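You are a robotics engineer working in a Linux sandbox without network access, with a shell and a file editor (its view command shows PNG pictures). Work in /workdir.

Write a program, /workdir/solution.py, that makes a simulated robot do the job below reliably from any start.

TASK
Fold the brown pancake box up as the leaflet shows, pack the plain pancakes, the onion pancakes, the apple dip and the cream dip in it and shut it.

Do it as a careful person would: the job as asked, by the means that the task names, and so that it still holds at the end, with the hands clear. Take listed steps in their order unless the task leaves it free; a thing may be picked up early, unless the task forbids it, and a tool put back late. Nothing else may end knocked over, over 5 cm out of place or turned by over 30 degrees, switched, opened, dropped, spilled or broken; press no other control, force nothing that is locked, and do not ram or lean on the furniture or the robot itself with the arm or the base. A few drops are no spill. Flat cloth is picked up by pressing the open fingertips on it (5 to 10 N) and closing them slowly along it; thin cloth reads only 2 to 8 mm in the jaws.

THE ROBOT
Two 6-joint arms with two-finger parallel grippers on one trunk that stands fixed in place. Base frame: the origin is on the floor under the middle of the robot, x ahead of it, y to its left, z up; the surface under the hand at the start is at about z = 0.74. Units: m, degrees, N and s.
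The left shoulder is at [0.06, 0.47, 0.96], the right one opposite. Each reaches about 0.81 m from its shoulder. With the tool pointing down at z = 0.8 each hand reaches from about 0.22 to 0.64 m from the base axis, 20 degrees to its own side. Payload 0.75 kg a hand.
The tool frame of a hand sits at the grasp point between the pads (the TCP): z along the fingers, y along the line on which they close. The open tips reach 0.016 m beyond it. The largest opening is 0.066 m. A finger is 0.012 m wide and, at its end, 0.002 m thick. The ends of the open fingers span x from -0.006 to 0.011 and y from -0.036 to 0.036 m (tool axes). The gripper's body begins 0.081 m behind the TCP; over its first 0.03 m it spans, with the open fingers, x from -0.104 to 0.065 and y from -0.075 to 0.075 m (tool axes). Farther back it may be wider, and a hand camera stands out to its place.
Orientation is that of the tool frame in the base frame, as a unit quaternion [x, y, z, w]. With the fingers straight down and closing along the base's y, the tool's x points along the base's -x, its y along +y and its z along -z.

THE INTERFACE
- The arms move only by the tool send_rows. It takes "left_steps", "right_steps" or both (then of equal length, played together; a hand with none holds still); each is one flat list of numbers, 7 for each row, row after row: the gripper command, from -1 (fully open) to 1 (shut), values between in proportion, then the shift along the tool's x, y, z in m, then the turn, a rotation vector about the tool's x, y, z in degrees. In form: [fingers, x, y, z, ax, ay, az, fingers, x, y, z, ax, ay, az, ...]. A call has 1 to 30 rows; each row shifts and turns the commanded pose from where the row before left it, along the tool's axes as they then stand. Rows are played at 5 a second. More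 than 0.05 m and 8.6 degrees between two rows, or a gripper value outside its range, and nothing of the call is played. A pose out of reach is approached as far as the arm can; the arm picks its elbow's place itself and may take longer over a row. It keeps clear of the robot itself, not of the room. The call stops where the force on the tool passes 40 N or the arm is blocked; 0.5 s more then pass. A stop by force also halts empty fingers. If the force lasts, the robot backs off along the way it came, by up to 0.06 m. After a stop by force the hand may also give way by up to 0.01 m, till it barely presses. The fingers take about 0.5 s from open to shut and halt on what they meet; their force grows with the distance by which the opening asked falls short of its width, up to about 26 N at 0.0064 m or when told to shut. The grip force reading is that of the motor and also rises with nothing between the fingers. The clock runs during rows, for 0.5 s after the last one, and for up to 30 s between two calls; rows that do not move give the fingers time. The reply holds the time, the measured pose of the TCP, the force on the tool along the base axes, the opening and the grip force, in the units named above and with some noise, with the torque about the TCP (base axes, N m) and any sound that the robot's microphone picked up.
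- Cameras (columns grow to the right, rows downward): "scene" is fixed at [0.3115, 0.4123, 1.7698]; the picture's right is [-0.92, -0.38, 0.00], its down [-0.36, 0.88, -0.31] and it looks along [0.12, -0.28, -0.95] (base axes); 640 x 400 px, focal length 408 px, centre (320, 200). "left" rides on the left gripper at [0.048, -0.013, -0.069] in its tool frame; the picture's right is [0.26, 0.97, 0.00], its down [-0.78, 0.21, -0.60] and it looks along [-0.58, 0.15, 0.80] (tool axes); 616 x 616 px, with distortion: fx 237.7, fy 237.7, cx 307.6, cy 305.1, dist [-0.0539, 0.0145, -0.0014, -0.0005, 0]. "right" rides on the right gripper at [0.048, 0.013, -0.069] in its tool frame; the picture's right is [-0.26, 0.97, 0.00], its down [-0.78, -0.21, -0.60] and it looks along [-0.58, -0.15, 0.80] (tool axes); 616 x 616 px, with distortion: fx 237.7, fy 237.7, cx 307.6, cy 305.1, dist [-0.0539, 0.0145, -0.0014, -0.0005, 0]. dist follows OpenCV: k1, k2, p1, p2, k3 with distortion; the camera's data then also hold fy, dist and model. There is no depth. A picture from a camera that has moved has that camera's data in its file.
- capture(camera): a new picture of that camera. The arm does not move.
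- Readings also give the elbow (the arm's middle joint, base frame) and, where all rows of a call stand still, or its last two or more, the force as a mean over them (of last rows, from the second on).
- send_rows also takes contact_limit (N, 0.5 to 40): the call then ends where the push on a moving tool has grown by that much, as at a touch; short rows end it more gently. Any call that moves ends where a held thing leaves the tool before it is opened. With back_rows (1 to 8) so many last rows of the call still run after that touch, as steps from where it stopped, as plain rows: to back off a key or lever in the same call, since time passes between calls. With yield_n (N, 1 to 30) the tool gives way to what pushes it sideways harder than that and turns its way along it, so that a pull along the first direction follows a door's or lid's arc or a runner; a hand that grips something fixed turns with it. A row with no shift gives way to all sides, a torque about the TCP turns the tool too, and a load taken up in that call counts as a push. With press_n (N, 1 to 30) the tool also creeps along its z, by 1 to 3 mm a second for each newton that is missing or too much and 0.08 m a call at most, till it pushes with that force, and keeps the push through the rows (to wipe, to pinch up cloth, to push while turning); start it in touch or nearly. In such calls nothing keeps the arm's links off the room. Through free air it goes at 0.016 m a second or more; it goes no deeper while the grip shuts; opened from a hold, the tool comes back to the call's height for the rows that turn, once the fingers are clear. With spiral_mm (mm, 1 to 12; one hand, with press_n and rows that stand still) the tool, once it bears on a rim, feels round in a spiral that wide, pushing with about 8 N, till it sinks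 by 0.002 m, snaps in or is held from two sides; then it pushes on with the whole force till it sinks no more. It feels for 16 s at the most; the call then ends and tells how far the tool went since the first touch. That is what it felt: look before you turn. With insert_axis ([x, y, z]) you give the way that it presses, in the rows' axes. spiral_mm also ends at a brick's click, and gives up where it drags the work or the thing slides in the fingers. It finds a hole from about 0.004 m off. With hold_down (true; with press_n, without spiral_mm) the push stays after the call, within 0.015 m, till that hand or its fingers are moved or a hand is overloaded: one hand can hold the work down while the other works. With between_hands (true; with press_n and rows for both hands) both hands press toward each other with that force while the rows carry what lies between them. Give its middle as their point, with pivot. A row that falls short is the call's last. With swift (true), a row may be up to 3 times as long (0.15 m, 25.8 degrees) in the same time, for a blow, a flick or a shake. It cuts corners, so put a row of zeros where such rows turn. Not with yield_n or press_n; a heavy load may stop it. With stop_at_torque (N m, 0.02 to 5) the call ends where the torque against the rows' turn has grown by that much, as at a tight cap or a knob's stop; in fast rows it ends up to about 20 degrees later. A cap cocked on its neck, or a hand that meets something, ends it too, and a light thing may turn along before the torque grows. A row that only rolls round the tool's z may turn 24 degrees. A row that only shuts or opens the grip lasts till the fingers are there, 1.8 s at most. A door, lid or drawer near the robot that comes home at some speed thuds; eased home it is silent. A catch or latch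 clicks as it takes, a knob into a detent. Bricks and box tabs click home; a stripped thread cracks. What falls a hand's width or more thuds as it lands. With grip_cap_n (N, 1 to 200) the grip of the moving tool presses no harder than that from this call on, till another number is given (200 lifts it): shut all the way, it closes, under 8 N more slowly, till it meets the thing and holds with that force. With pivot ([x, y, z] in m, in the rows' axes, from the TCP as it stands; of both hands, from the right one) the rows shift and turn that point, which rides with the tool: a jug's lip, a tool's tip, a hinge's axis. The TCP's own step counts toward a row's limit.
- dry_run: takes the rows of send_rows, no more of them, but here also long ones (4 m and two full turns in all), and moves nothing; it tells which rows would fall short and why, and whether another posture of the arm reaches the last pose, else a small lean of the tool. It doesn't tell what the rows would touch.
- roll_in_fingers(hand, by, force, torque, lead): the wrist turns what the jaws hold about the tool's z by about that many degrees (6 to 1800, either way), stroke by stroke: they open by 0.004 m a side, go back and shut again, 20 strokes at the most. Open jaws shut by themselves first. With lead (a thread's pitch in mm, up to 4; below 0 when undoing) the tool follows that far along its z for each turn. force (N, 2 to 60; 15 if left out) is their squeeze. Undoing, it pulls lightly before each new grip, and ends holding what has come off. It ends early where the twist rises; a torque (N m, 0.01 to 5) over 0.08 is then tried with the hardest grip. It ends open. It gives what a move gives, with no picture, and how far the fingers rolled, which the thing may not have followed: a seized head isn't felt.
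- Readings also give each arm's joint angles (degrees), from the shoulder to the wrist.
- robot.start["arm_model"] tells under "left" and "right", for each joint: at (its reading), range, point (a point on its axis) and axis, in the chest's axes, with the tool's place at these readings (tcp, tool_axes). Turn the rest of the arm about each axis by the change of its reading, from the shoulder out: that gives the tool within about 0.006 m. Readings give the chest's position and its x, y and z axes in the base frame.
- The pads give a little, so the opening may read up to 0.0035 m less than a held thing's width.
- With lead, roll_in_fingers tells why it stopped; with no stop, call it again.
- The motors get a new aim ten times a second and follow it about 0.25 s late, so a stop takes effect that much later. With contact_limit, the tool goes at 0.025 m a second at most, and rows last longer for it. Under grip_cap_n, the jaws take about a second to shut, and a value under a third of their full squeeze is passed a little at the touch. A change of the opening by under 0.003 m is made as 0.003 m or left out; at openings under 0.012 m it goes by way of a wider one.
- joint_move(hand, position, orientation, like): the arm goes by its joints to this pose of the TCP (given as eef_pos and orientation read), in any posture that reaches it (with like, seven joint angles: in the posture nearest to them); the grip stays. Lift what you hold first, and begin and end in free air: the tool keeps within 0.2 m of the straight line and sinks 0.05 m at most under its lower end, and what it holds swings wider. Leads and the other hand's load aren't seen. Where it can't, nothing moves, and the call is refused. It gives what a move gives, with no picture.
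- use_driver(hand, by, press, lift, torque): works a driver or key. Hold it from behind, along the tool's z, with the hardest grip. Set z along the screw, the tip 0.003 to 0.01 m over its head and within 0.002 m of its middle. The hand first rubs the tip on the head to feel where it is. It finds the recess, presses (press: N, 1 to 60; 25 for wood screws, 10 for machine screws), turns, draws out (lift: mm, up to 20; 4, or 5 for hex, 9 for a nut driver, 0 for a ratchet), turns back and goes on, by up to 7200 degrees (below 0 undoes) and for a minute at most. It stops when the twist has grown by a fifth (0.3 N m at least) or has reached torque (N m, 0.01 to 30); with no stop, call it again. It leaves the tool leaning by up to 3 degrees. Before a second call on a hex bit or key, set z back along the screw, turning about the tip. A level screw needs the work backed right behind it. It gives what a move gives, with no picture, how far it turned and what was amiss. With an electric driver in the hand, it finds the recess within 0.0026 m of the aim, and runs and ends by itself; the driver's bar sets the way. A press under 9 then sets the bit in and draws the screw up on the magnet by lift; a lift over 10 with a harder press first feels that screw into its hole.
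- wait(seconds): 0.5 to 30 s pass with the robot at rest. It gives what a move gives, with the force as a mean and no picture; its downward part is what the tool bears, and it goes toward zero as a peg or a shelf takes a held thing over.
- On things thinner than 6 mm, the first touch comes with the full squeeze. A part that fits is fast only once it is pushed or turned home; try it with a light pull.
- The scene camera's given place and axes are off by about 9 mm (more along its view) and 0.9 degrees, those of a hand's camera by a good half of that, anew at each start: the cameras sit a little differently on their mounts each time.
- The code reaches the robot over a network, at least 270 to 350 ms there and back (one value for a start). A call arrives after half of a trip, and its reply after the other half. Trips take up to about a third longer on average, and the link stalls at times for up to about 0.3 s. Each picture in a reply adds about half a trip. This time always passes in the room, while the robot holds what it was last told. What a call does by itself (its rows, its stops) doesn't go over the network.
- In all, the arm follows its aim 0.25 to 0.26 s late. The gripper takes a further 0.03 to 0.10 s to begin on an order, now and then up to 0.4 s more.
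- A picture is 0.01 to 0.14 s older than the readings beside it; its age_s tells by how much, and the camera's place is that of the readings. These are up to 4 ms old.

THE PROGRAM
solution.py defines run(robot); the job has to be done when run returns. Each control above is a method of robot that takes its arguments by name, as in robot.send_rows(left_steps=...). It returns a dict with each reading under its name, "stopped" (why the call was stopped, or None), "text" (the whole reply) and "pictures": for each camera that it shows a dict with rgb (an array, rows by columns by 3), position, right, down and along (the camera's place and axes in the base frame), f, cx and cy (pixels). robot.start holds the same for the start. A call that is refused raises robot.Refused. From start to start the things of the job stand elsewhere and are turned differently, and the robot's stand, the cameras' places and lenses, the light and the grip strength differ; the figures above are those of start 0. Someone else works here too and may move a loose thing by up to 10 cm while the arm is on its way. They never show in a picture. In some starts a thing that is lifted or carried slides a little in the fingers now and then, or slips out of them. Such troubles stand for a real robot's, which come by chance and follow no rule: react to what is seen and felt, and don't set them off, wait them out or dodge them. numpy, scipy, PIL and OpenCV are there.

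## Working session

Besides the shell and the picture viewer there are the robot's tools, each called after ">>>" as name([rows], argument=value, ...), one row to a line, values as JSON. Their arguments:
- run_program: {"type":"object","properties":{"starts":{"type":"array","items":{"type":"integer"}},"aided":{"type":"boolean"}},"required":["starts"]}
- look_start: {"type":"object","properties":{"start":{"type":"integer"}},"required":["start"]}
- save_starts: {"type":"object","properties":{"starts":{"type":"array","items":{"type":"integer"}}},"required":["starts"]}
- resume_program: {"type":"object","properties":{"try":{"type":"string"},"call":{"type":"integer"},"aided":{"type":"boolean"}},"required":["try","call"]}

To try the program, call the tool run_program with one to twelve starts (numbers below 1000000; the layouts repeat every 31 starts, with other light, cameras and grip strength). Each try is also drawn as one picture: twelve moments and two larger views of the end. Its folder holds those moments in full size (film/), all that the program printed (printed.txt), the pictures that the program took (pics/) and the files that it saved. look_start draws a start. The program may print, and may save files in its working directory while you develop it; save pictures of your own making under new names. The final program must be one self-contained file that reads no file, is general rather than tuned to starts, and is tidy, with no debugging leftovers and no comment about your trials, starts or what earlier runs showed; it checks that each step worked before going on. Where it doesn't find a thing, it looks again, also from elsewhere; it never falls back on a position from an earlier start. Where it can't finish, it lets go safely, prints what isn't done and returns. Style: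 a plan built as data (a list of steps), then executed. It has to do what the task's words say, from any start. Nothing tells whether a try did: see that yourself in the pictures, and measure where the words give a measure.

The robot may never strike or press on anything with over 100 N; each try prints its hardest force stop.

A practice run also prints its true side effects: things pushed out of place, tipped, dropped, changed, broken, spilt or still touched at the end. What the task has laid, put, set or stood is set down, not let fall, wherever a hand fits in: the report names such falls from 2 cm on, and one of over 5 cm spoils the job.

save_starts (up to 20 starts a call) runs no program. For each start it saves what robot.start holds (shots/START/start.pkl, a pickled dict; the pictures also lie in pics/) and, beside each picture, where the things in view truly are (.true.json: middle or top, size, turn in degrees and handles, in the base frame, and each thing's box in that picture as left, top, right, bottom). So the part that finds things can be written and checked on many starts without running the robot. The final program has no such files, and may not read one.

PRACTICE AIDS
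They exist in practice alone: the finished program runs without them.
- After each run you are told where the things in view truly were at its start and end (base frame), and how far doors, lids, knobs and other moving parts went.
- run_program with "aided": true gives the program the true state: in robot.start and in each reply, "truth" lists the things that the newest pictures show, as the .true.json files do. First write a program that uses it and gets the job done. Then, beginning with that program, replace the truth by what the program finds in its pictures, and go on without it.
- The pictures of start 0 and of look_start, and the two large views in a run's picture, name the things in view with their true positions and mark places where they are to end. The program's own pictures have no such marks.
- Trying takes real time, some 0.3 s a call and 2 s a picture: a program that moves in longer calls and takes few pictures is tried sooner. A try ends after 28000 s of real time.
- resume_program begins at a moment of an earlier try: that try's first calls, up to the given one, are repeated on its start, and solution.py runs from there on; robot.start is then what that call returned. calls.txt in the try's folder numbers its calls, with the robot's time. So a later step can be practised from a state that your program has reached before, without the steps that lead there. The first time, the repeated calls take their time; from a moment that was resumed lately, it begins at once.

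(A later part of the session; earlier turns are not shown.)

```bash
cd /workdir && cat src/h_lid.py src/i_plan.py
```

```text
# ---------------------------------------------------------------- the lid

class Closer(Packer):
    def bend_tuck(self, most=125):
        """Take the lid's end flap by its faces and bend it over."""
        arm = self.left
        grasp = Pose(flat(-62, 297, CARD / 2), pointing(-40, 0), 0, PAD)
        around = self.box.carry("tuck", grasp.but(gap=36))
        arm.travel(around.backed(60).but(shift=self.box.axes @ flat(0, -20)))
        arm.move(around.backed(60), around, step=12)
        arm.grip(0)
        say("gripped")
        require(arm.opening > 0.8, "the tuck was missed")
        self.lead("tuck", grasp, self.box.but({"tuck": most}))
        say("bent")
        self.lead("tuck", grasp, self.box.but({"tuck": 75}))
        say("eased")
        self.box = self.box.but({"tuck": sprung(most)})
        arm.grip(24)
        arm.move(arm.goal.backed(60), step=12)
        say("off")

    def swing_wing(self, most=166):
        """Bend the wing at the worker's end of the lid over, so far that it springs back to a right angle."""
        wing, arm = "left wing", self.worker

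        def pushing(folds, forces):
            def pose_at(box):
                fold = box.folds[wing]
                force = ramp(fold, folds, forces)
                box = box.but({"lid": box.folds["lid"] + 1.2 * force * cos(fold)})
                return Pose(box.on(wing, -135, 184, 0), box.pointing(ramp(fold, [100, 160], [16, 23]), 18, 90), 50,
                            fingertip(-1, 50), box.placing(wing)[0][:, 2] * force)
            return pose_at

        over, back = pushing([0, 12, 40], [0, 7, 6]), pushing([92, most], [0, 6])
        behind = over(self.box.but({wing: -25}))
        arm.travel(behind.backed(70).but(shift=self.box.axes @ flat(-20, -50)))
        arm.move(behind.backed(70).but(shift=self.box.axes @ flat(0, 20)), behind, step=14)
        say("behind", arm)
        for a, b in zip([-25, 15, 30, 50, 90, 130], [15, 30, 50, 90, 130, most]):
            self.stroke(wing, over, a, b, step=4)
            say(f"swung {b}", arm)
        self.stroke(wing, back, most, 78, step=4)
        say("eased", arm)
        self.box = self.box.but({wing: 92})
        self.retreat(70)

    def swing_far_wing(self):
        """Bend the right wing with the right hand, while the left one holds the box."""
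        self.worker, self.box = self.right, self.box.mirrored()
        try:
            self.hold("wall")
            self.swing_wing()
            self.right.travel(REST["right"])
            self.unhold()
        finally:
            self.worker, self.box = self.left, self.box.mirrored()

    def on_lid(self, box, dip, gap, force):
        """The far finger's tip on the lid, with the near one over the end flap."""
        return Pose(box.on("lid", -20, TUCK_CREASE - 35, 0), box.pointing(90, dip), gap, fingertip(1, gap), -UP * force)

    def astride(self, box):
        """One fingertip on the lid and the other on its end flap."""
        fold = box.folds["lid"]
        inset = ramp(fold, [66, 76], [35, 24])
        far, near = box.on("lid", -20, TUCK_CREASE - 35, 0), box.on("tuck", -20, TUCK_CREASE + inset, 0)
        _, y, z = box.local(far) - box.local(near)
        return self.on_lid(box, np.degrees(np.arctan2(y, z)), np.hypot(y, z), ramp(fold, [40, 50], [0, 3]))

    def lower_lid(self):
        """Push the lid half shut, so that its wings enter the box."""
        def pushing(folds, forces):
            def pose_at(box):
                push = box.placing("lid")[0][:, 2] * ramp(box.folds["lid"], folds, forces)
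                return Pose(box.on("lid", -20, TUCK_CREASE - 24, -2), box.pointing(90, 90), 0, push=push)
            return pose_at

        over, back = pushing([-3, 10, 30], [0, 4, 3]), pushing([38, 68], [0, 3])
        start = over(self.box.but({"lid": -10}))
        self.left.travel(Pose(self.box.at(-170, 0, 240), start.axes, 0))
        self.left.move(Pose(self.box.at(-80, 50, 245), start.axes, 0), start.but(shift=UP * 0.05), start, step=16)
        say("behind")
        self.stroke("lid", over, -10, 22, step=2)
        say("broken")
        self.stroke("lid", over, 22, 50, step=2)
        say("lowered")
        self.stroke("lid", over, 50, 68, step=2)
        say("far")
        self.stroke("lid", back, 68, 32, step=2)
        say("eased")
        self.box = self.box.but({"lid": 40, "tuck": 68})
        self.left.move(self.left.goal.backed(60), step=12)
        self.left.move(self.left.goal.but(shift=self.box.axes @ flat(-150, -20)), step=30)

    def tuck_in(self):
        """Shut the lid with one fingertip while the other steers its end flap in behind the front wall.
        The other hand leaves the rim before the lid gets there."""
        start = self.astride(self.box)
        around = Pose(start.tcp, start.axes, FULL_GAP, np.zeros(3))
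        self.left.travel(around.backed(60).but(shift=self.box.axes @ flat(-150, 0)))
        self.left.move(around.backed(60), step=30)
        self.left.move(around, step=10)
        for lid, tuck in [(48, 80), (52, 98), (55, 117), (63, 121), (70, 116), (76, 103)]:
            box = self.box.but({"lid": max(lid, self.box.folds["lid"]), "tuck": tuck})
            self.steer([(b, self.astride(b)) for b in self.box.toward(box, degrees=3)])
            say("astride")
            require(self.left.miss[2] < 9 * MM, "the end flap has come down on the front wall")
        self.box = self.box.but({"lid": 80, "tuck": 95})
        self.left.move(self.on_lid(self.box, 80, FULL_GAP, 6), step=4)
        say("freed")
        self.unhold()
        say("alone")
        shut = self.box.but({"lid": 89, "tuck": 90})
        self.steer([(b, self.on_lid(b, 85, FULL_GAP, 6)) for b in self.box.toward(shut, degrees=2)])
        say("down")
        self.left.move(self.left.goal.backed(50), step=8)
        say("off")
        self.left.move(self.left.goal.but(shift=self.box.axes @ flat(-130, 0, 30)), step=30)

    def press_lid(self):
        """Press the lid's front edge down level with the rims."""
        arm = self.left
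        pose = Pose(self.box.at(-10, -45, 66), self.box.pointing(0, 90, -90), 0)
        arm.travel(arm.goal.aloft(150), pose.backed(90))
        arm.move(pose.backed(35), step=10)
        arm.move(pose, step=3)
        arm.press([pose.but(push=-UP * force) for force in (8, 16)])
        arm.move(pose, pose.backed(10), step=3)
        arm.move(pose.backed(70), pose.backed(80).but(shift=self.box.axes @ flat(-130, 0)), step=20)
        self.box = self.box.but({"lid": 90, "tuck": 90})

    def rest(self):
        for arm in (self.left, self.right):
            arm.travel(REST[arm.name])

    def let_go(self):
        """Put back a tub that is held, ease off, open the fingers and take both hands away."""
        carried, self.carried, self.seen = self.carried, None, False
        with suppress(Trouble):
            if carried and carried[0].opening > 40:
                self.put(*carried)
        for arm in sorted((self.left, self.right), key=lambda arm: arm is self.holder):
            if np.linalg.norm(arm.point() - REST[arm.name].place) < 20 * MM:
                continue
            with suppress(Trouble):
                if arm is self.holder:
                    self.unhold()
                else:
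                    arm.move(arm.goal.but(push=(0, 0, 0)))
                    arm.grip(min(arm.opening + 24, FULL_GAP))
                    arm.move(arm.goal.backed(80), step=10)
            over_the_lid = [arm.goal.aloft(OVERHEAD), REST["left"].aloft(OVERHEAD)] if arm is self.left else []
            for pose in [*over_the_lid, REST[arm.name]]:
                with suppress(Trouble):
                    arm.travel(pose)


# ---------------------------------------------------------------- the plan

TRIES = 4


class Step:
    """A part of the job: what it is called and what is done, how the right hand holds the box meanwhile,
    the folds that pictures have to show afterwards, and how many steps are gone back where it fails."""

    def __init__(self, what, action, *values, hold=None, shows=(), back=0):
        self.what, self.action, self.values = what, action, values
        self.hold, self.shows, self.back = hold, dict(shows), back

    def amiss(self, box):
        return ", ".join(f"the {panel} stands at {box.folds[panel]:.0f} degrees"
                         for panel, (least, most) in self.shows.items() if not least <= box.folds[panel] <= most)


def lift_inner_wall(end, finger, hold):
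    return Step(f"lift the {end} inner wall", Closer.pinch_up, "left inner", (-237.7, -32), 0, finger, 65, 9,
                hold=hold, shows={"left inner": (8, 60)})


def end_steps(end, hold):
    """The ears and the double wall of the end that lies at the left hand."""
    return [
        Step(f"swing in the {end} back ear", Closer.swing_ear, "back", hold=hold),
        Step(f"swing in the {end} front ear", Closer.swing_ear, "front", hold=hold, back=1,
             shows={"left back ear": (60, 125), "left front ear": (60, 125)}),
        Step(f"square the {end} back ear", Closer.square_ear, "back", hold=hold, back=2),
        Step(f"square the {end} front ear", Closer.square_ear, "front", hold=hold, back=2),
        Step(f"stand the long walls upright for the {end} end", Closer.stand_walls, hold=hold),
        Step(f"raise the {end} outer wall", Closer.raise_side, hold=hold),
        Step(f"roll the {end} inner wall down", Closer.roll_side, hold=hold, back=1),
        Step(f"press the {end} tabs home", Closer.press_side, hold=hold, back=3),
    ]


PLAN = [
    Step("find the flat box", Closer.find_box),
    Step("lift the left back ear", Closer.pinch_up, "left back ear", (-EAR_EDGE, 94), 0, -1, 60, 6,
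         shows={"left back ear": (10, 60)}),
    Step("raise the back wall", Closer.raise_back_wall, shows={"back wall": (35, 100)}, back=1),
    lift_inner_wall("left", -1, "flap"),
    Step("lift the front wall", Closer.pinch_up, "front wall", (55, -WALL_EDGE), 90, 1, 65, 10, 46,
         hold="flap", shows={"front wall": (10, 100)}),
    Step("raise the front wall", Closer.push_wall, "front wall", 135, hold="flap", shows={"front wall": (50, 100)}),
    Step("crease the front wall", Closer.crease_wall, "front wall", hold="flap"),
    Step("crease the back wall", Closer.crease_wall, "back wall", hold="flap"),
    *end_steps("left", "flap"),
    Step("turn the box round", Closer.move_box, TURNED),
    lift_inner_wall("right", 1, "wall"),
    *end_steps("right", "wall"),
    Step("turn the box back", Closer.move_box, COUNTER),
    *[Step(f"pack the {name}", Closer.pack, name) for name in PLACES],
    Step("see that all four tubs are in the box", Closer.count_tubs, back=len(PLACES)),
    Step("bend the lid's end flap", Closer.bend_tuck, hold="wall", shows={"tuck": (45, 100)}),
    Step("bend the lid's left wing", Closer.swing_wing, hold="wall", shows={"left wing": (78, 115)}),
    Step("bend the lid's right wing", Closer.swing_far_wing, shows={"right wing": (78, 115)}),
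    Step("lower the lid", Closer.lower_lid, hold="rim", shows={"lid": (25, 70)}),
    Step("tuck the lid in", Closer.tuck_in, hold="rim", shows={"lid": (77, 98)}),
    Step("press the lid home", Closer.press_lid, shows={"lid": (86.5, 98)}),
    Step("take the hands away", Closer.rest),
]


def perform(job, step):
    """Do a step and check it."""
    if step.hold != job.held:
        if job.held:
            job.unhold()
        if not job.seen:
            job.inspect()
        if step.hold:
            job.hold(step.hold)
    job.seen = False
    step.action(job, *step.values)
    if step.shows:
        job.inspect(*step.shows)
        require(not step.amiss(job.box), step.amiss(job.box))


def achieve(job, step):
    """Try a step. Where it fails, let go and find the box again. Tell whether its result has come about."""
    before = job.box
    try:
        perform(job, step)
        return True
    except (Trouble, job.robot.Refused) as trouble:
        print(f"Could not {step.what}: {trouble}.")
    job.let_go()
    if job.box.mirror == before.mirror:
        job.box = job.box.but(before.folds)
    if job.calibrated:
        job.inspect(*step.shows, *job.box.loose_walls, "left outer", "left inner", lost=True)
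    return bool(step.shows) and not step.amiss(job.box)


def run(robot):
    job, index, failures = Closer(robot), 0, Counter()
    job, index = resumed(job)  # dev
    try:
        while index < len(PLAN):
            job.next = index; mark(f"{index}" + "'" * sum(failures.values()), PLAN[index].what)  # dev
            if achieve(job, PLAN[index]):
                index += 1
            else:
                failures[index] += 1
                require(failures[index] < TRIES, f"{TRIES} tries to {PLAN[index].what} have failed")
                index -= PLAN[index].back
        print("The box is folded, packed and shut.")
    except Trouble as trouble:
        job.let_go()
        print(f"Stopped, since {trouble}. Not done: {'; '.join(step.what for step in PLAN[index:])}.")
```

```bash
cd /workdir && cat src/e_job.py src/b_arm.py
```

```text
# ---------------------------------------------------------------- finding the box

REST = {"left": Pose([0.30, 0.56, 0.96], pointing(0, 90, -90), FULL_GAP),
        "right": Pose([0.33, -0.25, 0.99], pointing(0, 90, -90), FULL_GAP)}

# Where a hand looks at the box from: shift (m), height (m), azimuth, dip and roll.
SURVEYS = {"left": [(-0.06, 0.0, 0.20, 0, 90, -90), (0.02, -0.10, 0.15, 70, 90, -90), (0.03, 0.0, 0.13, 30, 55, 90),
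                    (0.10, 0.08, 0.17, -150, 90, -90), (0.02, 0.14, 0.15, -80, 90, -90),
                    (0.0, 0.05, 0.12, -90, 50, 180), (0.03, 0.0, 0.13, -80, 55, 90), (0.0, 0.04, 0.13, 150, 70, 90)],
           "right": [(0.0, -0.02, 0.20, 90, 90, -90), (0.05, -0.05, 0.16, 135, 90, -90), (0.0, 0.06, 0.22, 20, 55, 135),
                     (-0.04, -0.02, 0.15, 50, 90, -90), (0.05, 0.08, 0.12, 100, 40, 0), (0.0, 0.10, 0.15, 90, 40, 90)]}
OVERHEAD = 280  # mm: clear of the upright lid
OVERVIEWS = [(0.01, 0.0, OVERHEAD * MM, 0, 72, -90), (0.0, 0.06, OVERHEAD * MM, -30, 80, -90)]
LID_FLAPS = {"tuck", "left wing", "right wing"}


def viewpoints(centre, looks):
    return [Pose([centre[0] + x, centre[1] + y, TABLE + height], pointing(*angles), FULL_GAP)
            for x, y, height, *angles in looks]


class Finder:
    """Keeps track of the box. The worker is the arm at what is called the box's left end; the other one holds it."""

    def __init__(self, robot):
        self.robot = robot
        self.left, self.right = Arm(robot, "left"), Arm(robot, "right")
        self.left.partner, self.right.partner = self.right, self.left
        self.worker, self.box, self.tubs = self.left, Box(0.38, 0.25, -90), {}
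        self.calibrated = self.seen = False
        self.holder = self.held = self.carried = None

    @property
    def near_box(self):
        """The nearest place to the box round which the left hand can move freely."""
        return np.clip(self.box.x, 0.36, 0.42), np.clip(self.box.y, 0.14, 0.36)

    def search_scene(self):
        self.box = search(View(self.robot.capture(camera="scene")["pictures"]["scene"]), self.box, 220, 180)[0]

    def survey(self, arm, centre):
        """Look at the blank from all sides, to learn the arm's errors and the blank's place as this arm finds it."""
        poses = viewpoints(centre, SURVEYS[arm.name])
        arm.anchor(poses[0])
        views = [arm.look_from(pose) for pose in poses]
        box, matches = calibrate(arm, views, search(views[0], self.box, 130, 48)[0])
        arm.settle(FULL_GAP, arm.aim)
        arm.travel(REST[arm.name])
        print(arm.name, "agree", np.array([agreement([view], box) for view in views]), "box", box.x, box.y, box.yaw)  # dev
        require(matches > 500 and min(agreement([view], box) for view in views) > 0.72,
                "the flat box does not show clearly")
        return box

    def find_box(self):
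        """Find the flat blank and make both arms agree on its place."""
        self.search_scene()
        self.box = self.survey(self.left, self.near_box)
        seen = self.survey(self.right, (0.36, 0.0))
        twist = self.box.yaw - seen.yaw
        foot = self.right.chain.points[0]
        shift = self.box.at(0, 0) - foot - turn(UP, twist) @ (seen.at(0, 0) - foot)
        print("twist", twist, "shift", shift * 1e3)  # dev
        require(abs(twist) < 5 and np.linalg.norm(shift) < 55 * MM, "the two hands find the box in different places")
        self.right.chain = self.right.chain.corrected(np.eye(6)[0] * twist * self.right.chain.axes[0, 2], shift)
        self.right.settle(FULL_GAP, self.right.aim)
        self.calibrated = True

    def locate(self, views, *panels):
        """Fit where the box stands and how far these panels are folded; tell whether the pictures bear that out."""
        free = list(dict.fromkeys([*panels, *self.box.loose_walls]))
        box, matches = fit_box(views, self.box, free)
        for panel in dict.fromkeys(panels):
            fold = likeliest_fold(views, box, panel)
            if abs(fold - box.folds[panel]) > 12:
                print("scan", panel, fold)  # dev
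                box, matches = max((box, matches), fit_box(views, box.but({panel: fold}), free),
                                   key=lambda fit: agreement(views, fit[0]))
        if matches < 15 or agreement(views, box) < 0.72:
            return False
        self.box = box
        return True

    def end_views(self, with_lid):
        """Pictures from the box's left end. A gap under the lid shows only from low down."""
        high, steep = ((-215, -10, 240), 38), ((-150, -10, 140), 65)
        middle, low = ((-200, -20, 120), 48), ((-230, -20, 70), 20)
        looks = [middle, low] if self.box.folds["lid"] > 75 else [high if with_lid else steep, middle]
        return [self.left.look_from(Pose(self.box.at(*place), self.box.pointing(0, dip, 90), FULL_GAP))
                for place, dip in looks]

    def overviews(self):
        with suppress(Trouble):
            self.left.travel(self.left.goal.aloft(OVERHEAD))
        views = [self.left.look_from(pose) for pose in viewpoints(self.near_box, OVERVIEWS)]
        self.left.travel(REST["left"].aloft(OVERHEAD), REST["left"])
        return views

    def look_down(self, *panels):
        """Seek the box in pictures from above; tell whether it shows in them."""
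        views = self.overviews()
        self.box = search(views[0], self.box, 130, 48)[0]
        return self.locate(views, *panels, *["lid"] * bool(self.box.folds["back wall"] > 30))

    def inspect(self, *panels, lost=False):
        """Find the box and these folds anew: from its left end where that will do, else from above, else from afar.
        A box that may have been lost is sought from above first."""
        found = lost and self.look_down(*panels)
        squarely = self.box.folds["back wall"] > 30 and self.box.axes[1, 0] < -0.95
        if squarely and not LID_FLAPS & set(panels):
            with suppress(Trouble):
                found = self.locate(self.end_views("lid" in panels), *panels) or found
        if not (found or self.look_down(*panels)):
            self.search_scene()
            require(self.look_down(*panels), "the box is not to be found")
        self.seen = True
        say("looked")
# ---------------------------------------------------------------- the arms

MOVING_JOINTS = [0, 1, 3, 4, 5, 6]
JOINT_GIVE = np.array([0.7, 0.21, 0.15, 1.0, 0.35, 0.8])  # degrees per N m
FULL_GAP = 66.0
HARD_PUSH = 35.0  # N
TIP = np.array([2.5, 0.0, 16.0]) * MM
PALM = np.array([0.0, 0.0, -50.0]) * MM


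def fingertip(side, gap):
    """The end of the +y (1) or -y (-1) finger's pad, in tool axes."""
    return TIP + [0, side * gap / 2 * MM, 0]


class Pose:
    """A wanted state of a hand: its point 'at' (tool axes) lies at 'place'; gap in mm, push in N.
    Mirrored axes give the mirror image of a pose, in which the fingers change places."""

    def __init__(self, place, axes, gap, at=TIP, push=(0, 0, 0)):
        swap = np.array([1, np.sign(np.linalg.det(axes)), 1])
        self.place, self.axes, self.gap = np.array(place, float), axes * swap, gap
        self.at, self.push = at * swap, np.array(push, float)

    @property
    def tcp(self):
        return self.place - self.axes @ self.at

    def but(self, shift=0.0, **changes):
        values = {**vars(self), **changes}
        values["place"] = values["place"] + shift
        return Pose(**values)

    def aloft(self, height=115):
        """The same pose, raised to at least so many mm over the table."""
        return self.but(shift=UP * max(TABLE + height * MM - self.place[2], 0))

    def backed(self, mm):
        return self.but(shift=-self.axes[:, 2] * mm * MM, push=(0, 0, 0))

    def toward(self, other, step, degrees=6.0):
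        """Poses on the straight way to another, this one left out."""
        start = self.tcp + self.axes @ other.at
        swing = rotvec(other.axes @ self.axes.T)
        n = max(1, int(np.ceil(max(np.linalg.norm(other.place - start) / (step * MM), np.linalg.norm(swing) / degrees,
                                   np.linalg.norm(other.push - self.push) / 5) - 1e-6)))
        return [Pose(start + (other.place - start) * k, from_rotvec(swing * k) @ self.axes,
                     self.gap + (other.gap - self.gap) * k, other.at, self.push + (other.push - self.push) * k)
                for k in np.arange(1, n + 1) / n]


class Chain:
    """Kinematics of one arm."""

    def __init__(self, model, chest):
        self.at = np.array(model["at"])[MOVING_JOINTS]
        self.points = np.array(model["point"])[MOVING_JOINTS] + chest
        self.axes = np.array([unit(a) for a in np.array(model["axis"])[MOVING_JOINTS]])
        self.limits = np.array(model["range"])[MOVING_JOINTS] + [1.5, -1.5]
        self.tcp = np.array(model["tcp"]) + chest
        self.tool = orthonormal(np.array(model["tool_axes"]).T)

    def corrected(self, offsets, shift):
        """The same arm with its joints truly so many degrees beyond their readings and its foot shifted."""
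        other = copy.copy(self)
        other.at, other.points, other.tcp = self.at - offsets, self.points + shift, self.tcp + shift
        return other

    def links(self, q):
        """The TCP's place and axes, and each joint's place and axis."""
        R, t = np.eye(3), np.zeros(3)
        points, axes = np.zeros((6, 3)), np.zeros((6, 3))
        for i in range(6):
            points[i], axes[i] = R @ self.points[i] + t, R @ self.axes[i]
            R = R @ turn(self.axes[i], q[i] - self.at[i])
            t = points[i] - R @ self.points[i]
        return R @ self.tcp + t, R @ self.tool, points, axes

    def pose(self, q):
        return self.links(q)[:2]

    def solve(self, p, R, q):
        """Joint angles for a pose, starting from q, and by how much they miss it.
        Once a joint is at its limit, the hand's turn gives way before its place does."""
        q, free = np.array(q, float), np.ones(6, bool)
        for _ in range(40):
            here, axes_now, points, axes = self.links(q)
            lever = 0.2 if free.all() else 0.015
            miss = np.r_[p - here, lever * np.radians(rotvec(R @ axes_now.T))]
            J = np.hstack([np.cross(axes, here - points), lever * axes]).T * free
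            step = np.degrees(np.linalg.solve(J.T @ J + 1e-6 * np.eye(6), J.T @ miss))
            if np.abs(step).max() < 0.002:
                break
            wanted = q + step * min(1, 20 / np.abs(step).max())
            q = np.clip(wanted, *self.limits.T)
            free &= q == wanted
        return q, np.linalg.norm(miss)

    def placed(self, q, at, place):
        """These joint angles, with shoulder and elbow changed so that a point of the hand comes to a place."""
        q = np.array(q, float)
        for _ in range(30):
            p, R, points, axes = self.links(q)
            J = np.cross(axes[:3], p + R @ at - points[:3]).T
            step = np.degrees(np.linalg.solve(J.T @ J + 1e-5 * np.eye(3), J.T @ (place - p - R @ at)))
            if np.abs(step).max() < 0.02:
                break
            q[:3] = np.clip(q[:3] + step * min(1, 25 / np.abs(step).max()), *self.limits[:3].T)
        return q

    def posture(self, p, R):
        """Joint angles for a pose with the wrist bent down, and by how much they miss it."""
        wrist = self.tool.T @ (self.points[4] - self.tcp)
        q = self.placed([0, 10, 90, 0, 0, 0], wrist, p + R @ wrist)
        _, flat, _, axes = self.links(q)
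        basis = orthonormal(np.column_stack([axes[3], axes[4], np.cross(axes[3], axes[4])]))
        a, b, c = Rotation.from_matrix(basis.T @ R @ flat.T @ basis).as_euler("XYX", degrees=True)
        q[3:] = (np.array([a, b, c * np.sign(axes[5] @ axes[3])]) + 180) % 360 - 180
        return self.solve(p, R, np.clip(q, *self.limits.T))

    def give(self, q, force):
        """By how much the joints' aims have to lead for the fingertips to push with this force."""
        p, R, points, axes = self.links(q)
        return (np.cross(p + R @ TIP - points, force) * axes).sum(1) * JOINT_GIVE

    def play(self, q):
        """Where each joint's aim has to lie for it to stand at q: middle and half width of its friction band."""
        p, R, points, axes = self.links(q)
        load = np.zeros(6)
        masses = [(6, p + R @ [-0.01, 0, -0.11], 0.9), (4, points[3], 0.7), (2, (points[1] + 2 * points[2]) / 3, 0.8)]
        for n, place, kg in masses:
            load[:n] += (np.cross(place - points[:n], -9.81 * kg * UP) * axes[:n]).sum(1)
        sag = np.array([0, -0.166, 0.109, 0, 0.024, 0]) + np.array([0, -0.119, -0.152, -0.436, -0.182, 0]) * load
        band = np.array([0.147, 0.141, 0.28, 0.14, 0.19, 0.13]) + np.array([0, 0.075, 0, 0, 0, 0]) * np.abs(load)
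        return sag, band


class Arm:
    """One arm: moves through wanted true poses, allowing for joint offsets, sag and friction."""

    def __init__(self, robot, name):
        self.robot, self.name = robot, name
        self.partner, self.unsure, self.clicks = None, False, 0
        self.told = self.chain = Chain(robot.start["arm_model"][name], np.array(robot.start["chest position"]))
        self.read(robot.start)
        self.settle(FULL_GAP)
        (p, R), (place, axes) = self.read_pose, camera_pose(robot.start["pictures"][name])
        self.told_mount = self.mount = (R.T @ (place - p), R.T @ axes)

    def read(self, reply):
        n = self.name
        self.read_pose = (np.array(reply[n + "_eef_pos"]), Rotation.from_quat(reply[n + "_orientation"]).as_matrix())
        self.q = self.told.solve(*self.read_pose, np.array(reply[n + "_joint angles"])[MOVING_JOINTS])[0]
        self.force = np.array(reply[n + "_force"])
        self.opening = reply[n + "_opening"] / MM
        sounds = [line for line in reply.get("text", "").splitlines() if line.startswith("heard")]
        self.clicks += sum(line.count("click") for line in sounds)

    def settle(self, gap, aim=None):
        """Take the arm's present place as its goal."""
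        self.aim = aim or self.read_pose
        self.q_goal, self.drift, self.lead = self.q.copy(), np.zeros(6), np.zeros(6)
        self.goal = Pose(*self.pose, gap, at=np.zeros(3))

    @property
    def pose(self):
        return self.chain.pose(self.q)

    def point(self, at=TIP):
        p, R = self.pose
        return p + R @ at

    @property
    def miss(self):
        """From the goal to where the hand has got to."""
        return self.point(self.goal.at) - self.goal.place

    def look(self):
        picture = self.robot.capture(camera=self.name)["pictures"][self.name]
        place, axes = camera_pose(picture)
        R = axes @ self.told_mount[1].T
        view = View(picture, self.told.solve(place - R @ self.told_mount[0], R, self.q)[0])
        return view.carried(self.chain, self.mount)

    def look_from(self, pose):
        self.travel(pose, rest=2)
        self.unsure |= np.linalg.norm(self.miss) > 3.8 * MM
        return self.look()

    def reached(self, pose, solution):
        if solution[1] > 0.002:
            raise Trouble(f"the {self.name} arm does not reach {np.round(pose.place, 3)}")
        return solution[0]

    def slack(self, *poses):
        """By how many degrees the joints stay within their ranges, and the wrist bent, in these poses."""
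        solutions = [self.chain.posture(pose.tcp, pose.axes) for pose in poses]
        return min(min(np.abs(q - self.chain.limits.T).min(), q[4] - 15) if miss < 0.002 else -np.inf
                   for q, miss in solutions)

    def joints(self, pose, near):
        return self.reached(pose, self.chain.solve(pose.tcp, pose.axes, near))

    def row(self, pose, q):
        lead = self.told.give(q, pose.push)
        self.drift = np.clip(self.drift + (q + lead - self.q_goal - self.lead) / 0.12, -1, 1)
        sag, band = self.told.play(q)
        p, R = self.told.pose(q + lead + sag + band * self.drift)
        old_p, old_R = self.aim
        self.aim, self.q_goal, self.lead, self.goal = (p, R), q, lead, pose
        return [np.clip(1 - 2 * pose.gap / FULL_GAP, -1, 1), *(old_R.T @ (p - old_p)), *rotvec(old_R.T @ R)]

    def play(self, track, laden=False, **options):
        """Play pairs of a pose and its joint angles, a row each. Unless the hand is laden, the move goes on
        where something leaves the fingers."""
        while track:
            rows, track = track[:30], track[30:]
            steps = [float(x) for pose, q in rows for x in self.row(pose, q)]
            try:
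                reply = self.robot.send_rows(**{self.name + "_steps": steps}, **options)
            except self.robot.Refused as why:
                self.halted(self.opening)
                raise Trouble(f"the {self.name} arm's move was refused: {why}")
            self.read(reply)
            self.partner.read(reply)
            why, miss = reply["stopped"], np.linalg.norm(self.miss)
            if why:
                row = re.search(r"row (\d+)", why)
                (pose, q), *later = rows[min(int(row[1]) if row else 30, len(rows)) - 1:]
                self.halted(pose.gap)
                self.partner.resume()
                require("left the tool" in why and not laden, f"the {self.name} arm was held up: {why}", Stalled)
                track = [(part, self.joints(part, q)) for part in self.goal.toward(pose, 10)] + later + track
            elif "out of reach" in reply["text"]:
                self.halted(self.goal.gap)
                require(miss < 7 * MM, f"the {self.name} arm does not get to its place")

    def halted(self, gap):
        """A stop leaves the aim where the hand barely presses."""
        self.settle(gap, self.told.pose(self.q + self.told.play(self.q)[0]))
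        self.unsure = True

    def resume(self):
        """The other hand's stop has stopped this one too: press again if it did."""
        goal = self.goal
        self.halted(goal.gap)
        if goal.push.any():
            self.move(goal)

    def move(self, *poses, step=20.0, rest=0, **options):
        """Go through poses on straight lines, by step mm a row at most."""
        track = [(self.goal, self.q_goal)]
        for key in poses:
            for pose in track[-1][0].toward(key, step):
                last, q = track[-1]
                parts = np.abs(self.joints(pose, q) - q).max() / 12
                for part in last.toward(pose, step, 6.0 / parts) if parts > 1 else [pose]:
                    track.append((part, self.joints(part, track[-1][1])))
        self.play(track[1:] + track[-1:] * rest, **options)

    def press(self, poses, enough=lambda: False):
        """Go through poses that push ever harder, until that is enough or nears what the arm may exert."""
        with suppress(Stalled):
            for pose in poses:
                self.move(pose, step=1.5, rest=1)
                say("press", self)
                if enough() or np.linalg.norm(self.force) > HARD_PUSH:
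                    break

    def travel(self, *poses, rest=0):
        """Go through poses in free air: the hand on straight lines, the wrist joint by joint."""
        if self.unsure or np.linalg.norm(self.miss) > 0.008:
            with suppress(self.robot.Refused):
                self.anchor(self.goal, self.q_goal)
        track = [(self.goal, self.q_goal)]
        for key in poses:
            start, end = track[-1][1], self.reached(key, self.chain.posture(key.tcp, key.axes))
            first, last = (p + R @ PALM for p, R in map(self.chain.pose, (start, end)))
            way = [self.chain.placed(start + (end - start) * k, PALM, first + (last - first) * k)
                   for k in np.linspace(0, 1, 17)]
            places, turns = zip(*map(self.chain.pose, way))
            rows = np.cumsum([0] + [max(np.linalg.norm(places[i + 1] - places[i]) / 0.04,
                                        np.abs(way[i + 1] - way[i]).max() / 14,
                                        np.linalg.norm(rotvec(turns[i + 1] @ turns[i].T)) / 7, 1e-3)
                                    for i in range(16)])
            for row in sweep(0, rows[-1], 1)[1:-1]:
                q = np.array([np.interp(row, rows, angles) for angles in np.transpose(way)])
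                track.append((Pose(*self.chain.pose(q), key.gap, np.zeros(3)), q))
            track.append((key, end))
        self.play(track[1:] + track[-1:] * rest)

    def grip(self, gap, rows=3, cap=200):
        self.play([(self.goal.but(gap=gap), self.q_goal)] * rows, grip_cap_n=cap)

    def anchor(self, pose, q=None):
        """Go to a pose by the robot's own joint move, after which its aim is known exactly."""
        q = self.reached(pose, self.chain.posture(pose.tcp, pose.axes)) if q is None else q
        p, R = self.told.pose(q)
        self.read(self.robot.joint_move(hand=self.name, position=list(p), like=list(np.insert(q, 2, 0)),
                                        orientation=list(Rotation.from_matrix(R).as_quat())))
        self.settle(self.goal.gap, (p, R))
        self.unsure = False
```

```bash
cd /workdir && cat src/d_see.py src/c_box.py; ls runs | tail -8; ls runs/090_start54 runs/090_start55; cat runs/090_start54/printed.txt runs/090_start55/printed.txt
```

```text
# ---------------------------------------------------------------- seeing

def camera_pose(picture):
    axes = orthonormal(np.column_stack([picture["right"], picture["down"], picture["along"]]))
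    return np.array(picture["position"], float), axes


class View:
    """A picture with its camera; q holds the joint angles of the arm that carries it."""

    def __init__(self, picture, q=None):
        self.q = q
        self.place, self.axes = camera_pose(picture)
        self.focal = np.array([picture["f"], picture.get("fy", picture["f"])])
        self.centre = np.array([picture["cx"], picture["cy"]])
        self.lens = np.array(picture.get("dist", np.zeros(5)), float)
        self.rgb = cv2.GaussianBlur(picture["rgb"].astype(np.float32), (0, 0), 0.7)
        self.light = self.rgb.mean(2)
        self.redness = (self.rgb[..., 0] - self.rgb[..., 1]) / (3 * self.light + 10)

    def carried(self, chain, mount):
        p, R = chain.pose(self.q)
        self.place, self.axes = p + R @ mount[0], R @ mount[1]
        return self

    @cached_property
    def kinds(self):
        """1 where the picture shows brown card, -1 where it shows the green table or the red tray, else 0."""
        pixels = self.project(np.stack(np.meshgrid(sweep(0.26, 0.6, 0.01), sweep(-0.25, 0.65, 0.01), TABLE), -1))
        red, light = self.sample(self.redness, pixels, 0), self.sample(self.light, pixels, 0)
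        dark = 0.4 * np.percentile(light[light > 0], 80)
        red = self.redness - np.percentile(red[light > 1.5 * dark], 10)
        return (self.light > dark) * np.select([red < 0.06, red < 0.23, red > 0.3], [-1.0, 1.0, -1.0])

    def kind_at(self, points):
        return self.sample(self.kinds, self.project(points), 0)

    def afar(self, points):
        """Whether the back of the table, where the leaflet stands, lies behind these points."""
        x, _, z = (points - self.place).T
        return x * (self.place[2] - TABLE) > z * (self.place[0] - TABLE_BACK)

    def above(self, box):
        """This camera, turned to a box and with a lens wide enough to show all of it."""
        other = copy.copy(self)
        other.axes, other.focal = frame(box.at(0, 60) - self.place, self.axes[:, 1]), self.focal / 2.5
        return other

    def project(self, points):
        local = (np.asarray(points) - self.place) @ self.axes
        x, y = np.moveaxis(local[..., :2] / np.maximum(local[..., 2:], 1e-3), -1, 0)
        k1, k2, p1, p2, k3 = self.lens
        r2 = np.minimum(x * x + y * y, 4.0)
        radial = 1 + r2 * (k1 + r2 * (k2 + r2 * k3))
        u, v = x * radial + 2 * p1 * x * y + p2 * (r2 + 2 * x * x), y * radial + p1 * (r2 + 2 * y * y) + 2 * p2 * x * y
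        return np.clip(np.stack([u, v], -1) * self.focal + self.centre, -1e5, 1e5)

    def sample(self, image, pixels, outside=np.nan):
        return map_coordinates(image, [pixels[..., 1], pixels[..., 0]], order=1, cval=outside)


def edge_samples(name, spacing=5.0):
    """Points along a panel's outline, with the outward normal at each (flat coordinates, mm)."""
    corners = np.array(PANELS[name][3], float)
    following = np.roll(corners, -1, 0)
    sense = np.sign((corners[:, 0] * following[:, 1] - corners[:, 1] * following[:, 0]).sum())
    points, normals = [], []
    for a, b in zip(corners, following):
        n = int(np.linalg.norm(b - a) / spacing)
        for k in range(n):
            points.append([*(a + (b - a) * (k + 0.5) / n), CARD / 2])
            normals.append([*(sense * unit(b - a)[::-1] * [1, -1]), 0])
    return np.array(points), np.array(normals)


SAMPLES = {name: edge_samples(name) for name in PANELS}


def silhouette(view, box):
    """The box's outline as it should show: panel names, flat points (m), pixels and outward directions."""
    covered = np.zeros(view.light.shape, np.uint8)
    found = []
    for name, (points, normals) in SAMPLES.items():
        R, t = box.placing(name)
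        world = points * MM @ R.T + t
        ahead = (world - view.place) @ view.axes[:, 2] > 0.02
        if not ahead.any():
            continue
        points, normals, world = points[ahead], normals[ahead], world[ahead]
        pixels = view.project(world)
        cv2.fillPoly(covered, [np.round(pixels).astype(np.int32)], 1)
        along = view.project(world + np.cross(UP, normals) * MM @ R.T) - pixels
        out = along[:, ::-1] * [1, -1] / (np.linalg.norm(along, axis=1, keepdims=True) + 1e-9)
        out *= np.sign(((view.project(world + normals * MM @ R.T) - pixels) * out).sum(1))[:, None]
        face = np.sign(((view.project(world + R[:, 2] * MM) - pixels) * out).sum(1))
        flat = (points + np.outer(face, UP) * CARD / 2) * MM
        found.append((np.full(len(flat), name), flat, view.project(flat @ R.T + t), out))
    names, flat, pixels, out = (np.concatenate(part) for part in zip(*found))
    free = np.all([view.sample(covered, pixels + out * d, 1) == 0 for d in (2.5, 6)], 0)
    return names[free], flat[free], pixels[free], out[free]


class Edges:
    """Where brown card gives way to the green table, near the outline that a box should have."""

    def __init__(self, view, box, reach):
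        names, flat, pixels, out = silhouette(view, box)
        offsets = np.arange(-reach - 4, reach + 4.1, 0.5)
        lines = pixels[:, None] + out[:, None] * offsets[:, None]
        red, light = view.sample(view.redness, lines), view.sample(view.light, lines, 0)
        inner, outer = (red[:, :-16] + red[:, 3:-13]) / 2, (red[:, 13:-3] + red[:, 16:]) / 2
        before, after, middle = red[:, 8:-8], red[:, 9:-7], (inner + outer) / 2
        lit = np.minimum(light[:, :-16], light[:, 16:]) > 45
        step = lit & (inner - outer > 0.06) & (inner - outer < 0.19) & (before > middle) & (after <= middle)
        distance = np.where(step, offsets[8:-8] + 0.5 * (before - middle) / np.where(step, before - after, 1), np.inf)
        nearest = distance[np.arange(len(distance)), np.abs(distance).argmin(1)] if len(distance) else np.zeros(0)
        hit = np.isfinite(nearest)
        self.view = view
        self.names, self.flat, self.out = names[hit], flat[hit], out[hit]
        self.pixels = pixels[hit] + self.out * nearest[hit, None]
        self.groups = {name: self.names == name for name in set(self.names)}

    def misfit(self, box):
        world = np.zeros_like(self.flat)
        for name, group in self.groups.items():
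            R, t = box.placing(name)
            world[group] = self.flat[group] @ R.T + t
        return ((self.view.project(world) - self.pixels) * self.out).sum(1)


def fit_outline(views, model, spread, reaches):
    """Fit values, each about as large as its spread, for which model(values) gives the box that the views show."""
    spread = np.array(spread, float)
    x = np.zeros(len(spread))
    for reach in reaches:
        box = model(x * spread)
        edges = [Edges(view, box, reach) for view in views]
        width = max(reach / 6, 0.7)

        def residuals(x):
            box = model(x * spread)
            r = np.concatenate([e.misfit(box) for e in edges]) / width
            return np.r_[0.5 * np.sign(r) * np.sqrt(np.log1p(r * r)), x]

        x = least_squares(residuals, x, method="lm", max_nfev=12 * (len(x) + 1), xtol=1e-3, ftol=1e-4).x
    box = model(x * spread)
    good = np.concatenate([e.names[np.abs(e.misfit(box)) < 1.5] for e in edges])
    return x * spread, good


def border(view, box, width):
    """Places that lie so many mm inside and outside of the box's outline, as a camera sees it."""
    names, flat, _, out = silhouette(view, box)
    for name in set(names):
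        R, t = box.placing(name)
        flat[names == name] = flat[names == name] @ R.T + t
    across = out @ view.axes[:, :2].T * width * MM
    return flat - across, flat + across


def agreement(views, box):
    """The share of the box's visible outline that has card inside of it and none outside.
    The leaflet may look like card, so that nothing counts against a box where it may show."""
    agreeing = telling = 0
    for view in views:
        within, without = border(view, box, 4)
        inside, outside = view.kind_at(within), view.kind_at(without)
        outside[view.afar(without) & (outside > 0)] = 0
        agreeing += ((inside > 0.5) & (outside < -0.5)).sum()
        telling += (np.abs(inside * outside) > 0.5).sum()
    return agreeing / max(telling, 30)


def likeliest_fold(views, box, panel):
    """The fold of a panel that suits the pictures best; where they tell little, the one that it is taken to have."""
    def score(fold):
        total = -0.1 * abs(fold - box.folds[panel])
        for view in views:
            inside, outside = map(view.kind_at, border(view, box.but({panel: fold}), 4))
            total += ((inside > 0.5) & (outside < -0.5)).sum() - (inside < -0.5).sum()
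        return total

    return max([box.folds[panel], *range(0, 106, 3)], key=score)


def search(view, box, reach, swing):
    """The place, within reach mm and swing degrees of a box's, at which its outline suits a picture best."""
    for step, degrees in [(16, 6), (5, 2)]:
        inside, outside = (points[::3] - box.at(0, 0) for points in border(view.above(box), box, step * 0.6))
        offsets = sweep(-reach, reach, step) * MM
        places = box.at(0, 0) + np.stack(np.meshgrid(offsets, offsets, 0), -1).reshape(-1, 1, 3)
        best = (-np.inf, box)
        for angle in sweep(-swing, swing, degrees):
            within, without = (view.kind_at(places + points @ turn(UP, angle).T) for points in (inside, outside))
            score = (within - without).mean(1)
            if score.max() > best[0]:
                x, y, _ = places[score.argmax(), 0]
                best = (score.max(), box.but(x=x, y=y, yaw=box.yaw + angle))
        box, reach, swing = best[1], 20, 8
    return box, best[0] / 2


def fit_box(views, box, panels):
    """The box, moved and with these panels turned to suit the pictures, and at how many points it does."""
    def model(x):
        return box.but({panel: box.folds[panel] + angle for panel, angle in zip(panels, x[3:])},
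                       x=box.x + x[0] * MM, y=box.y + x[1] * MM, yaw=box.yaw + x[2])

    x, good = fit_outline(views, model, [8, 8, 4] + [8] * len(panels), (30, 20, 12, 6, 3))
    print("  fit", x[:3].round(1), len(good), "agree %.2f" % agreement(views, model(x)), *[f"{p} {model(x).folds[p]:.0f}" for p in panels])  # dev
    return model(x), len(good)


def calibrate(arm, views, box):
    """Fit the arm's joint offsets, its height and its camera's mount, and the flat blank's place, to pictures."""
    def model(x):
        arm.chain = arm.told.corrected(x[:6], UP * x[6] * MM)
        arm.mount = (arm.told_mount[0] + x[7:10] * MM, from_rotvec(x[10:13]) @ arm.told_mount[1])
        for view in views:
            view.carried(arm.chain, arm.mount)
        return box.but(x=box.x + x[13] * MM, y=box.y + x[14] * MM, yaw=box.yaw + x[15])

    spread = [0.7, 0.7, 0.7, 3, 3, 3, 4, 4, 4, 4, 0.5, 0.5, 0.5, 20, 20, 4]
    x, good = fit_outline(views, model, spread, (40, 30, 20, 12, 6, 3, 3))
    print('calib', x, len(good))  # dev
    return model(x), len(good)


# ---------------------------------------------------------------- the box

# Box axes: x along the long side, y toward the lid, z up; mm, from the middle of the floor, on the table.
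CARD = 3.0
WALL_CREASE, EAR_CREASE, SIDE_CREASE, RIM_CREASE, INNER_CREASE = 69.0, 100.0, 103.3, 166.3, 173.2
LID_CREASE, WING_CREASE, TUCK_CREASE = 131.7, 92.5, 266.3
WALL_EDGE, EAR_EDGE, TUCK_EDGE = 131.0, 165.2, 324.0
SIDES = {"left": -1, "right": 1}


def both_sides(half):
    return half + [(-x, y) for x, y in reversed(half)]


def blank_panels():
    """Each panel's parent, the way from its crease to its far edge, its crease's distance and its flat outline."""
    panels = {
        "floor": (None, None, 0, both_sides([(SIDE_CREASE, -69), (SIDE_CREASE, 69)])),
        "front wall": ("floor", (0, -1), WALL_CREASE,
                       both_sides([(2, -121), (8, -124.5), (11, -131), (100, -131), (100, -69)])),
        "back wall": ("floor", (0, 1), WALL_CREASE, both_sides([(100, 69), (100, LID_CREASE)])),
        "lid": ("back wall", (0, 1), LID_CREASE, both_sides([(92.5, LID_CREASE), (92.5, TUCK_CREASE)])),
        "tuck": ("lid", (0, 1), TUCK_CREASE,
                 both_sides([(88.3, TUCK_CREASE), (88.3, 304), (83.5, 315.5), (75, 322), (65, TUCK_EDGE)])),
    }
    ear = [(100, 71), (162, 71), (165.2, 75), (165.2, 114), (140.5, 126.6), (100, 129.7)]
    inner = [(173.2, 66), (235, 63), (235, 50), (237.7, 47), (237.7, 25), (235, 22)]
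    wing = [(92.5, 133), (99, 134.8), (111, 141), (122, 150.5), (134, 167), (146.8, 190), (146.8, 241.3), (92.5, 260.5)]
    for side, s in SIDES.items():
        for name, parent, crease, outline in [
            ("front ear", "front wall", EAR_CREASE, [(x, -y) for x, y in ear]),
            ("back ear", "back wall", EAR_CREASE, ear),
            ("outer", "floor", SIDE_CREASE, [(103.3, -69), (166.3, -69), (166.3, 69), (103.3, 69)]),
            ("rim", side + " outer", RIM_CREASE, [(166.3, -66), (173.2, -66), (173.2, 66), (166.3, 66)]),
            ("inner", side + " rim", INNER_CREASE, inner + [(x, -y) for x, y in reversed(inner)]),
            ("wing", "lid", WING_CREASE, wing),
        ]:
            panels[f"{side} {name}"] = (parent, (s, 0), crease, [(s * x, y) for x, y in outline])
    return panels


PANELS = blank_panels()


class Box:
    """Where the box stands and how far each panel is folded. With mirror -1 its right end is called the left one."""

    def __init__(self, x, y, yaw, folds=None, mirror=1):
        self.x, self.y, self.yaw, self.mirror = x, y, yaw, mirror
        self.folds = dict(folds or dict.fromkeys(PANELS, 0.0))

    def but(self, folds=(), **changes):
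        return Box(**{**vars(self), **changes, "folds": {**self.folds, **dict(folds)}})

    def mirrored(self):
        other = {"left": "right", "right": "left"}
        folds = {" ".join(other.get(word, word) for word in name.split()): fold for name, fold in self.folds.items()}
        return self.but(folds, mirror=-self.mirror)

    @property
    def loose_walls(self):
        """The long walls that have been raised, so long as no end wall holds them."""
        held = any(self.folds[side + " outer"] > 80 for side in SIDES)
        return [wall for wall in ("front wall", "back wall") if self.folds[wall] > 10 and not held]

    @property
    def axes(self):
        return turn(UP, self.yaw) * [self.mirror, 1, 1]

    def at(self, x, y, z=0.0):
        return np.array([self.x, self.y, TABLE]) + self.axes @ [x, y, z] * MM

    def shifted(self, x, y):
        return self.but(x=self.at(x, y)[0], y=self.at(x, y)[1])

    def local(self, point):
        return (np.asarray(point) - self.at(0, 0)) @ self.axes / MM

    def pointing(self, *angles, **more):
        return self.axes @ pointing(*angles, **more)

    def placing(self, name):
        """The turn and shift that take a panel's flat coordinates, in m, to the base frame."""
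        parent, outward, crease, _ = PANELS[name]
        if parent is None:
            return self.axes, self.at(0, 0)
        R, t = self.placing(parent)
        hinge = np.array([*np.multiply(outward, crease), CARD / 2]) * MM
        fold = turn(np.cross([*outward, 0], UP), self.folds[name])
        return R @ fold, t + R @ (hinge - fold @ hinge)

    def on(self, name, x, y, z=CARD / 2):
        R, t = self.placing(name)
        return R @ [x, y, z] * MM + t

    def carry(self, name, pose):
        """A pose given in a panel's flat coordinates, as it lies with the panel folded."""
        R, t = self.placing(name)
        return pose.but(place=R @ pose.place + t, axes=R @ pose.axes)

    def toward(self, other, step=8.0, degrees=4.0):
        """States on the way to another, this one left out."""
        angles = [other.yaw - self.yaw] + [other.folds[name] - self.folds[name] for name in PANELS]
        n = max(1, int(np.ceil(max(np.hypot(other.x - self.x, other.y - self.y) / (step * MM),
                                   np.abs(angles).max() / degrees))))
        return [Box(self.x + (other.x - self.x) * k, self.y + (other.y - self.y) * k, self.yaw + angles[0] * k,
                    {name: self.folds[name] + angle * k for name, angle in zip(PANELS, angles[1:])}, self.mirror)
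                for k in np.arange(1, n + 1) / n]

    def outline(self, name, z=CARD / 2):
        R, t = self.placing(name)
        flat = np.array(PANELS[name][3], float)
        return np.c_[flat, np.full(len(flat), z)] * MM @ R.T + t


085_start29
086_start29
087_start29
088_start29
089_start32
089_start59
090_start54
090_start55
runs/090_start54:
calls.txt
film
film.png
pics
printed.txt
solution.py

runs/090_start55:
calls.txt
film
film.png
pics
printed.txt
solution.py
Could not pack the plain pancakes: the plain pancakes has been moved.
Could not bend the lid's right wing: the right wing stands at 17 degrees.
Could not bend the lid's right wing: the right wing stands at 19 degrees.
Could not bend the lid's right wing: the right wing stands at 19 degrees.
Could not bend the lid's right wing: the right wing stands at 18 degrees.
Stopped, since 4 tries to bend the lid's right wing have failed. Not done: bend the lid's right wing; lower the lid; tuck the lid in; press the lid home; take the hands away.
Could not pack the apple dip: the right arm was held up: stopped in row 5 (right hand): the held thing left the tool; the commanded pose is now the measured one.
The box is folded, packed and shut.
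```

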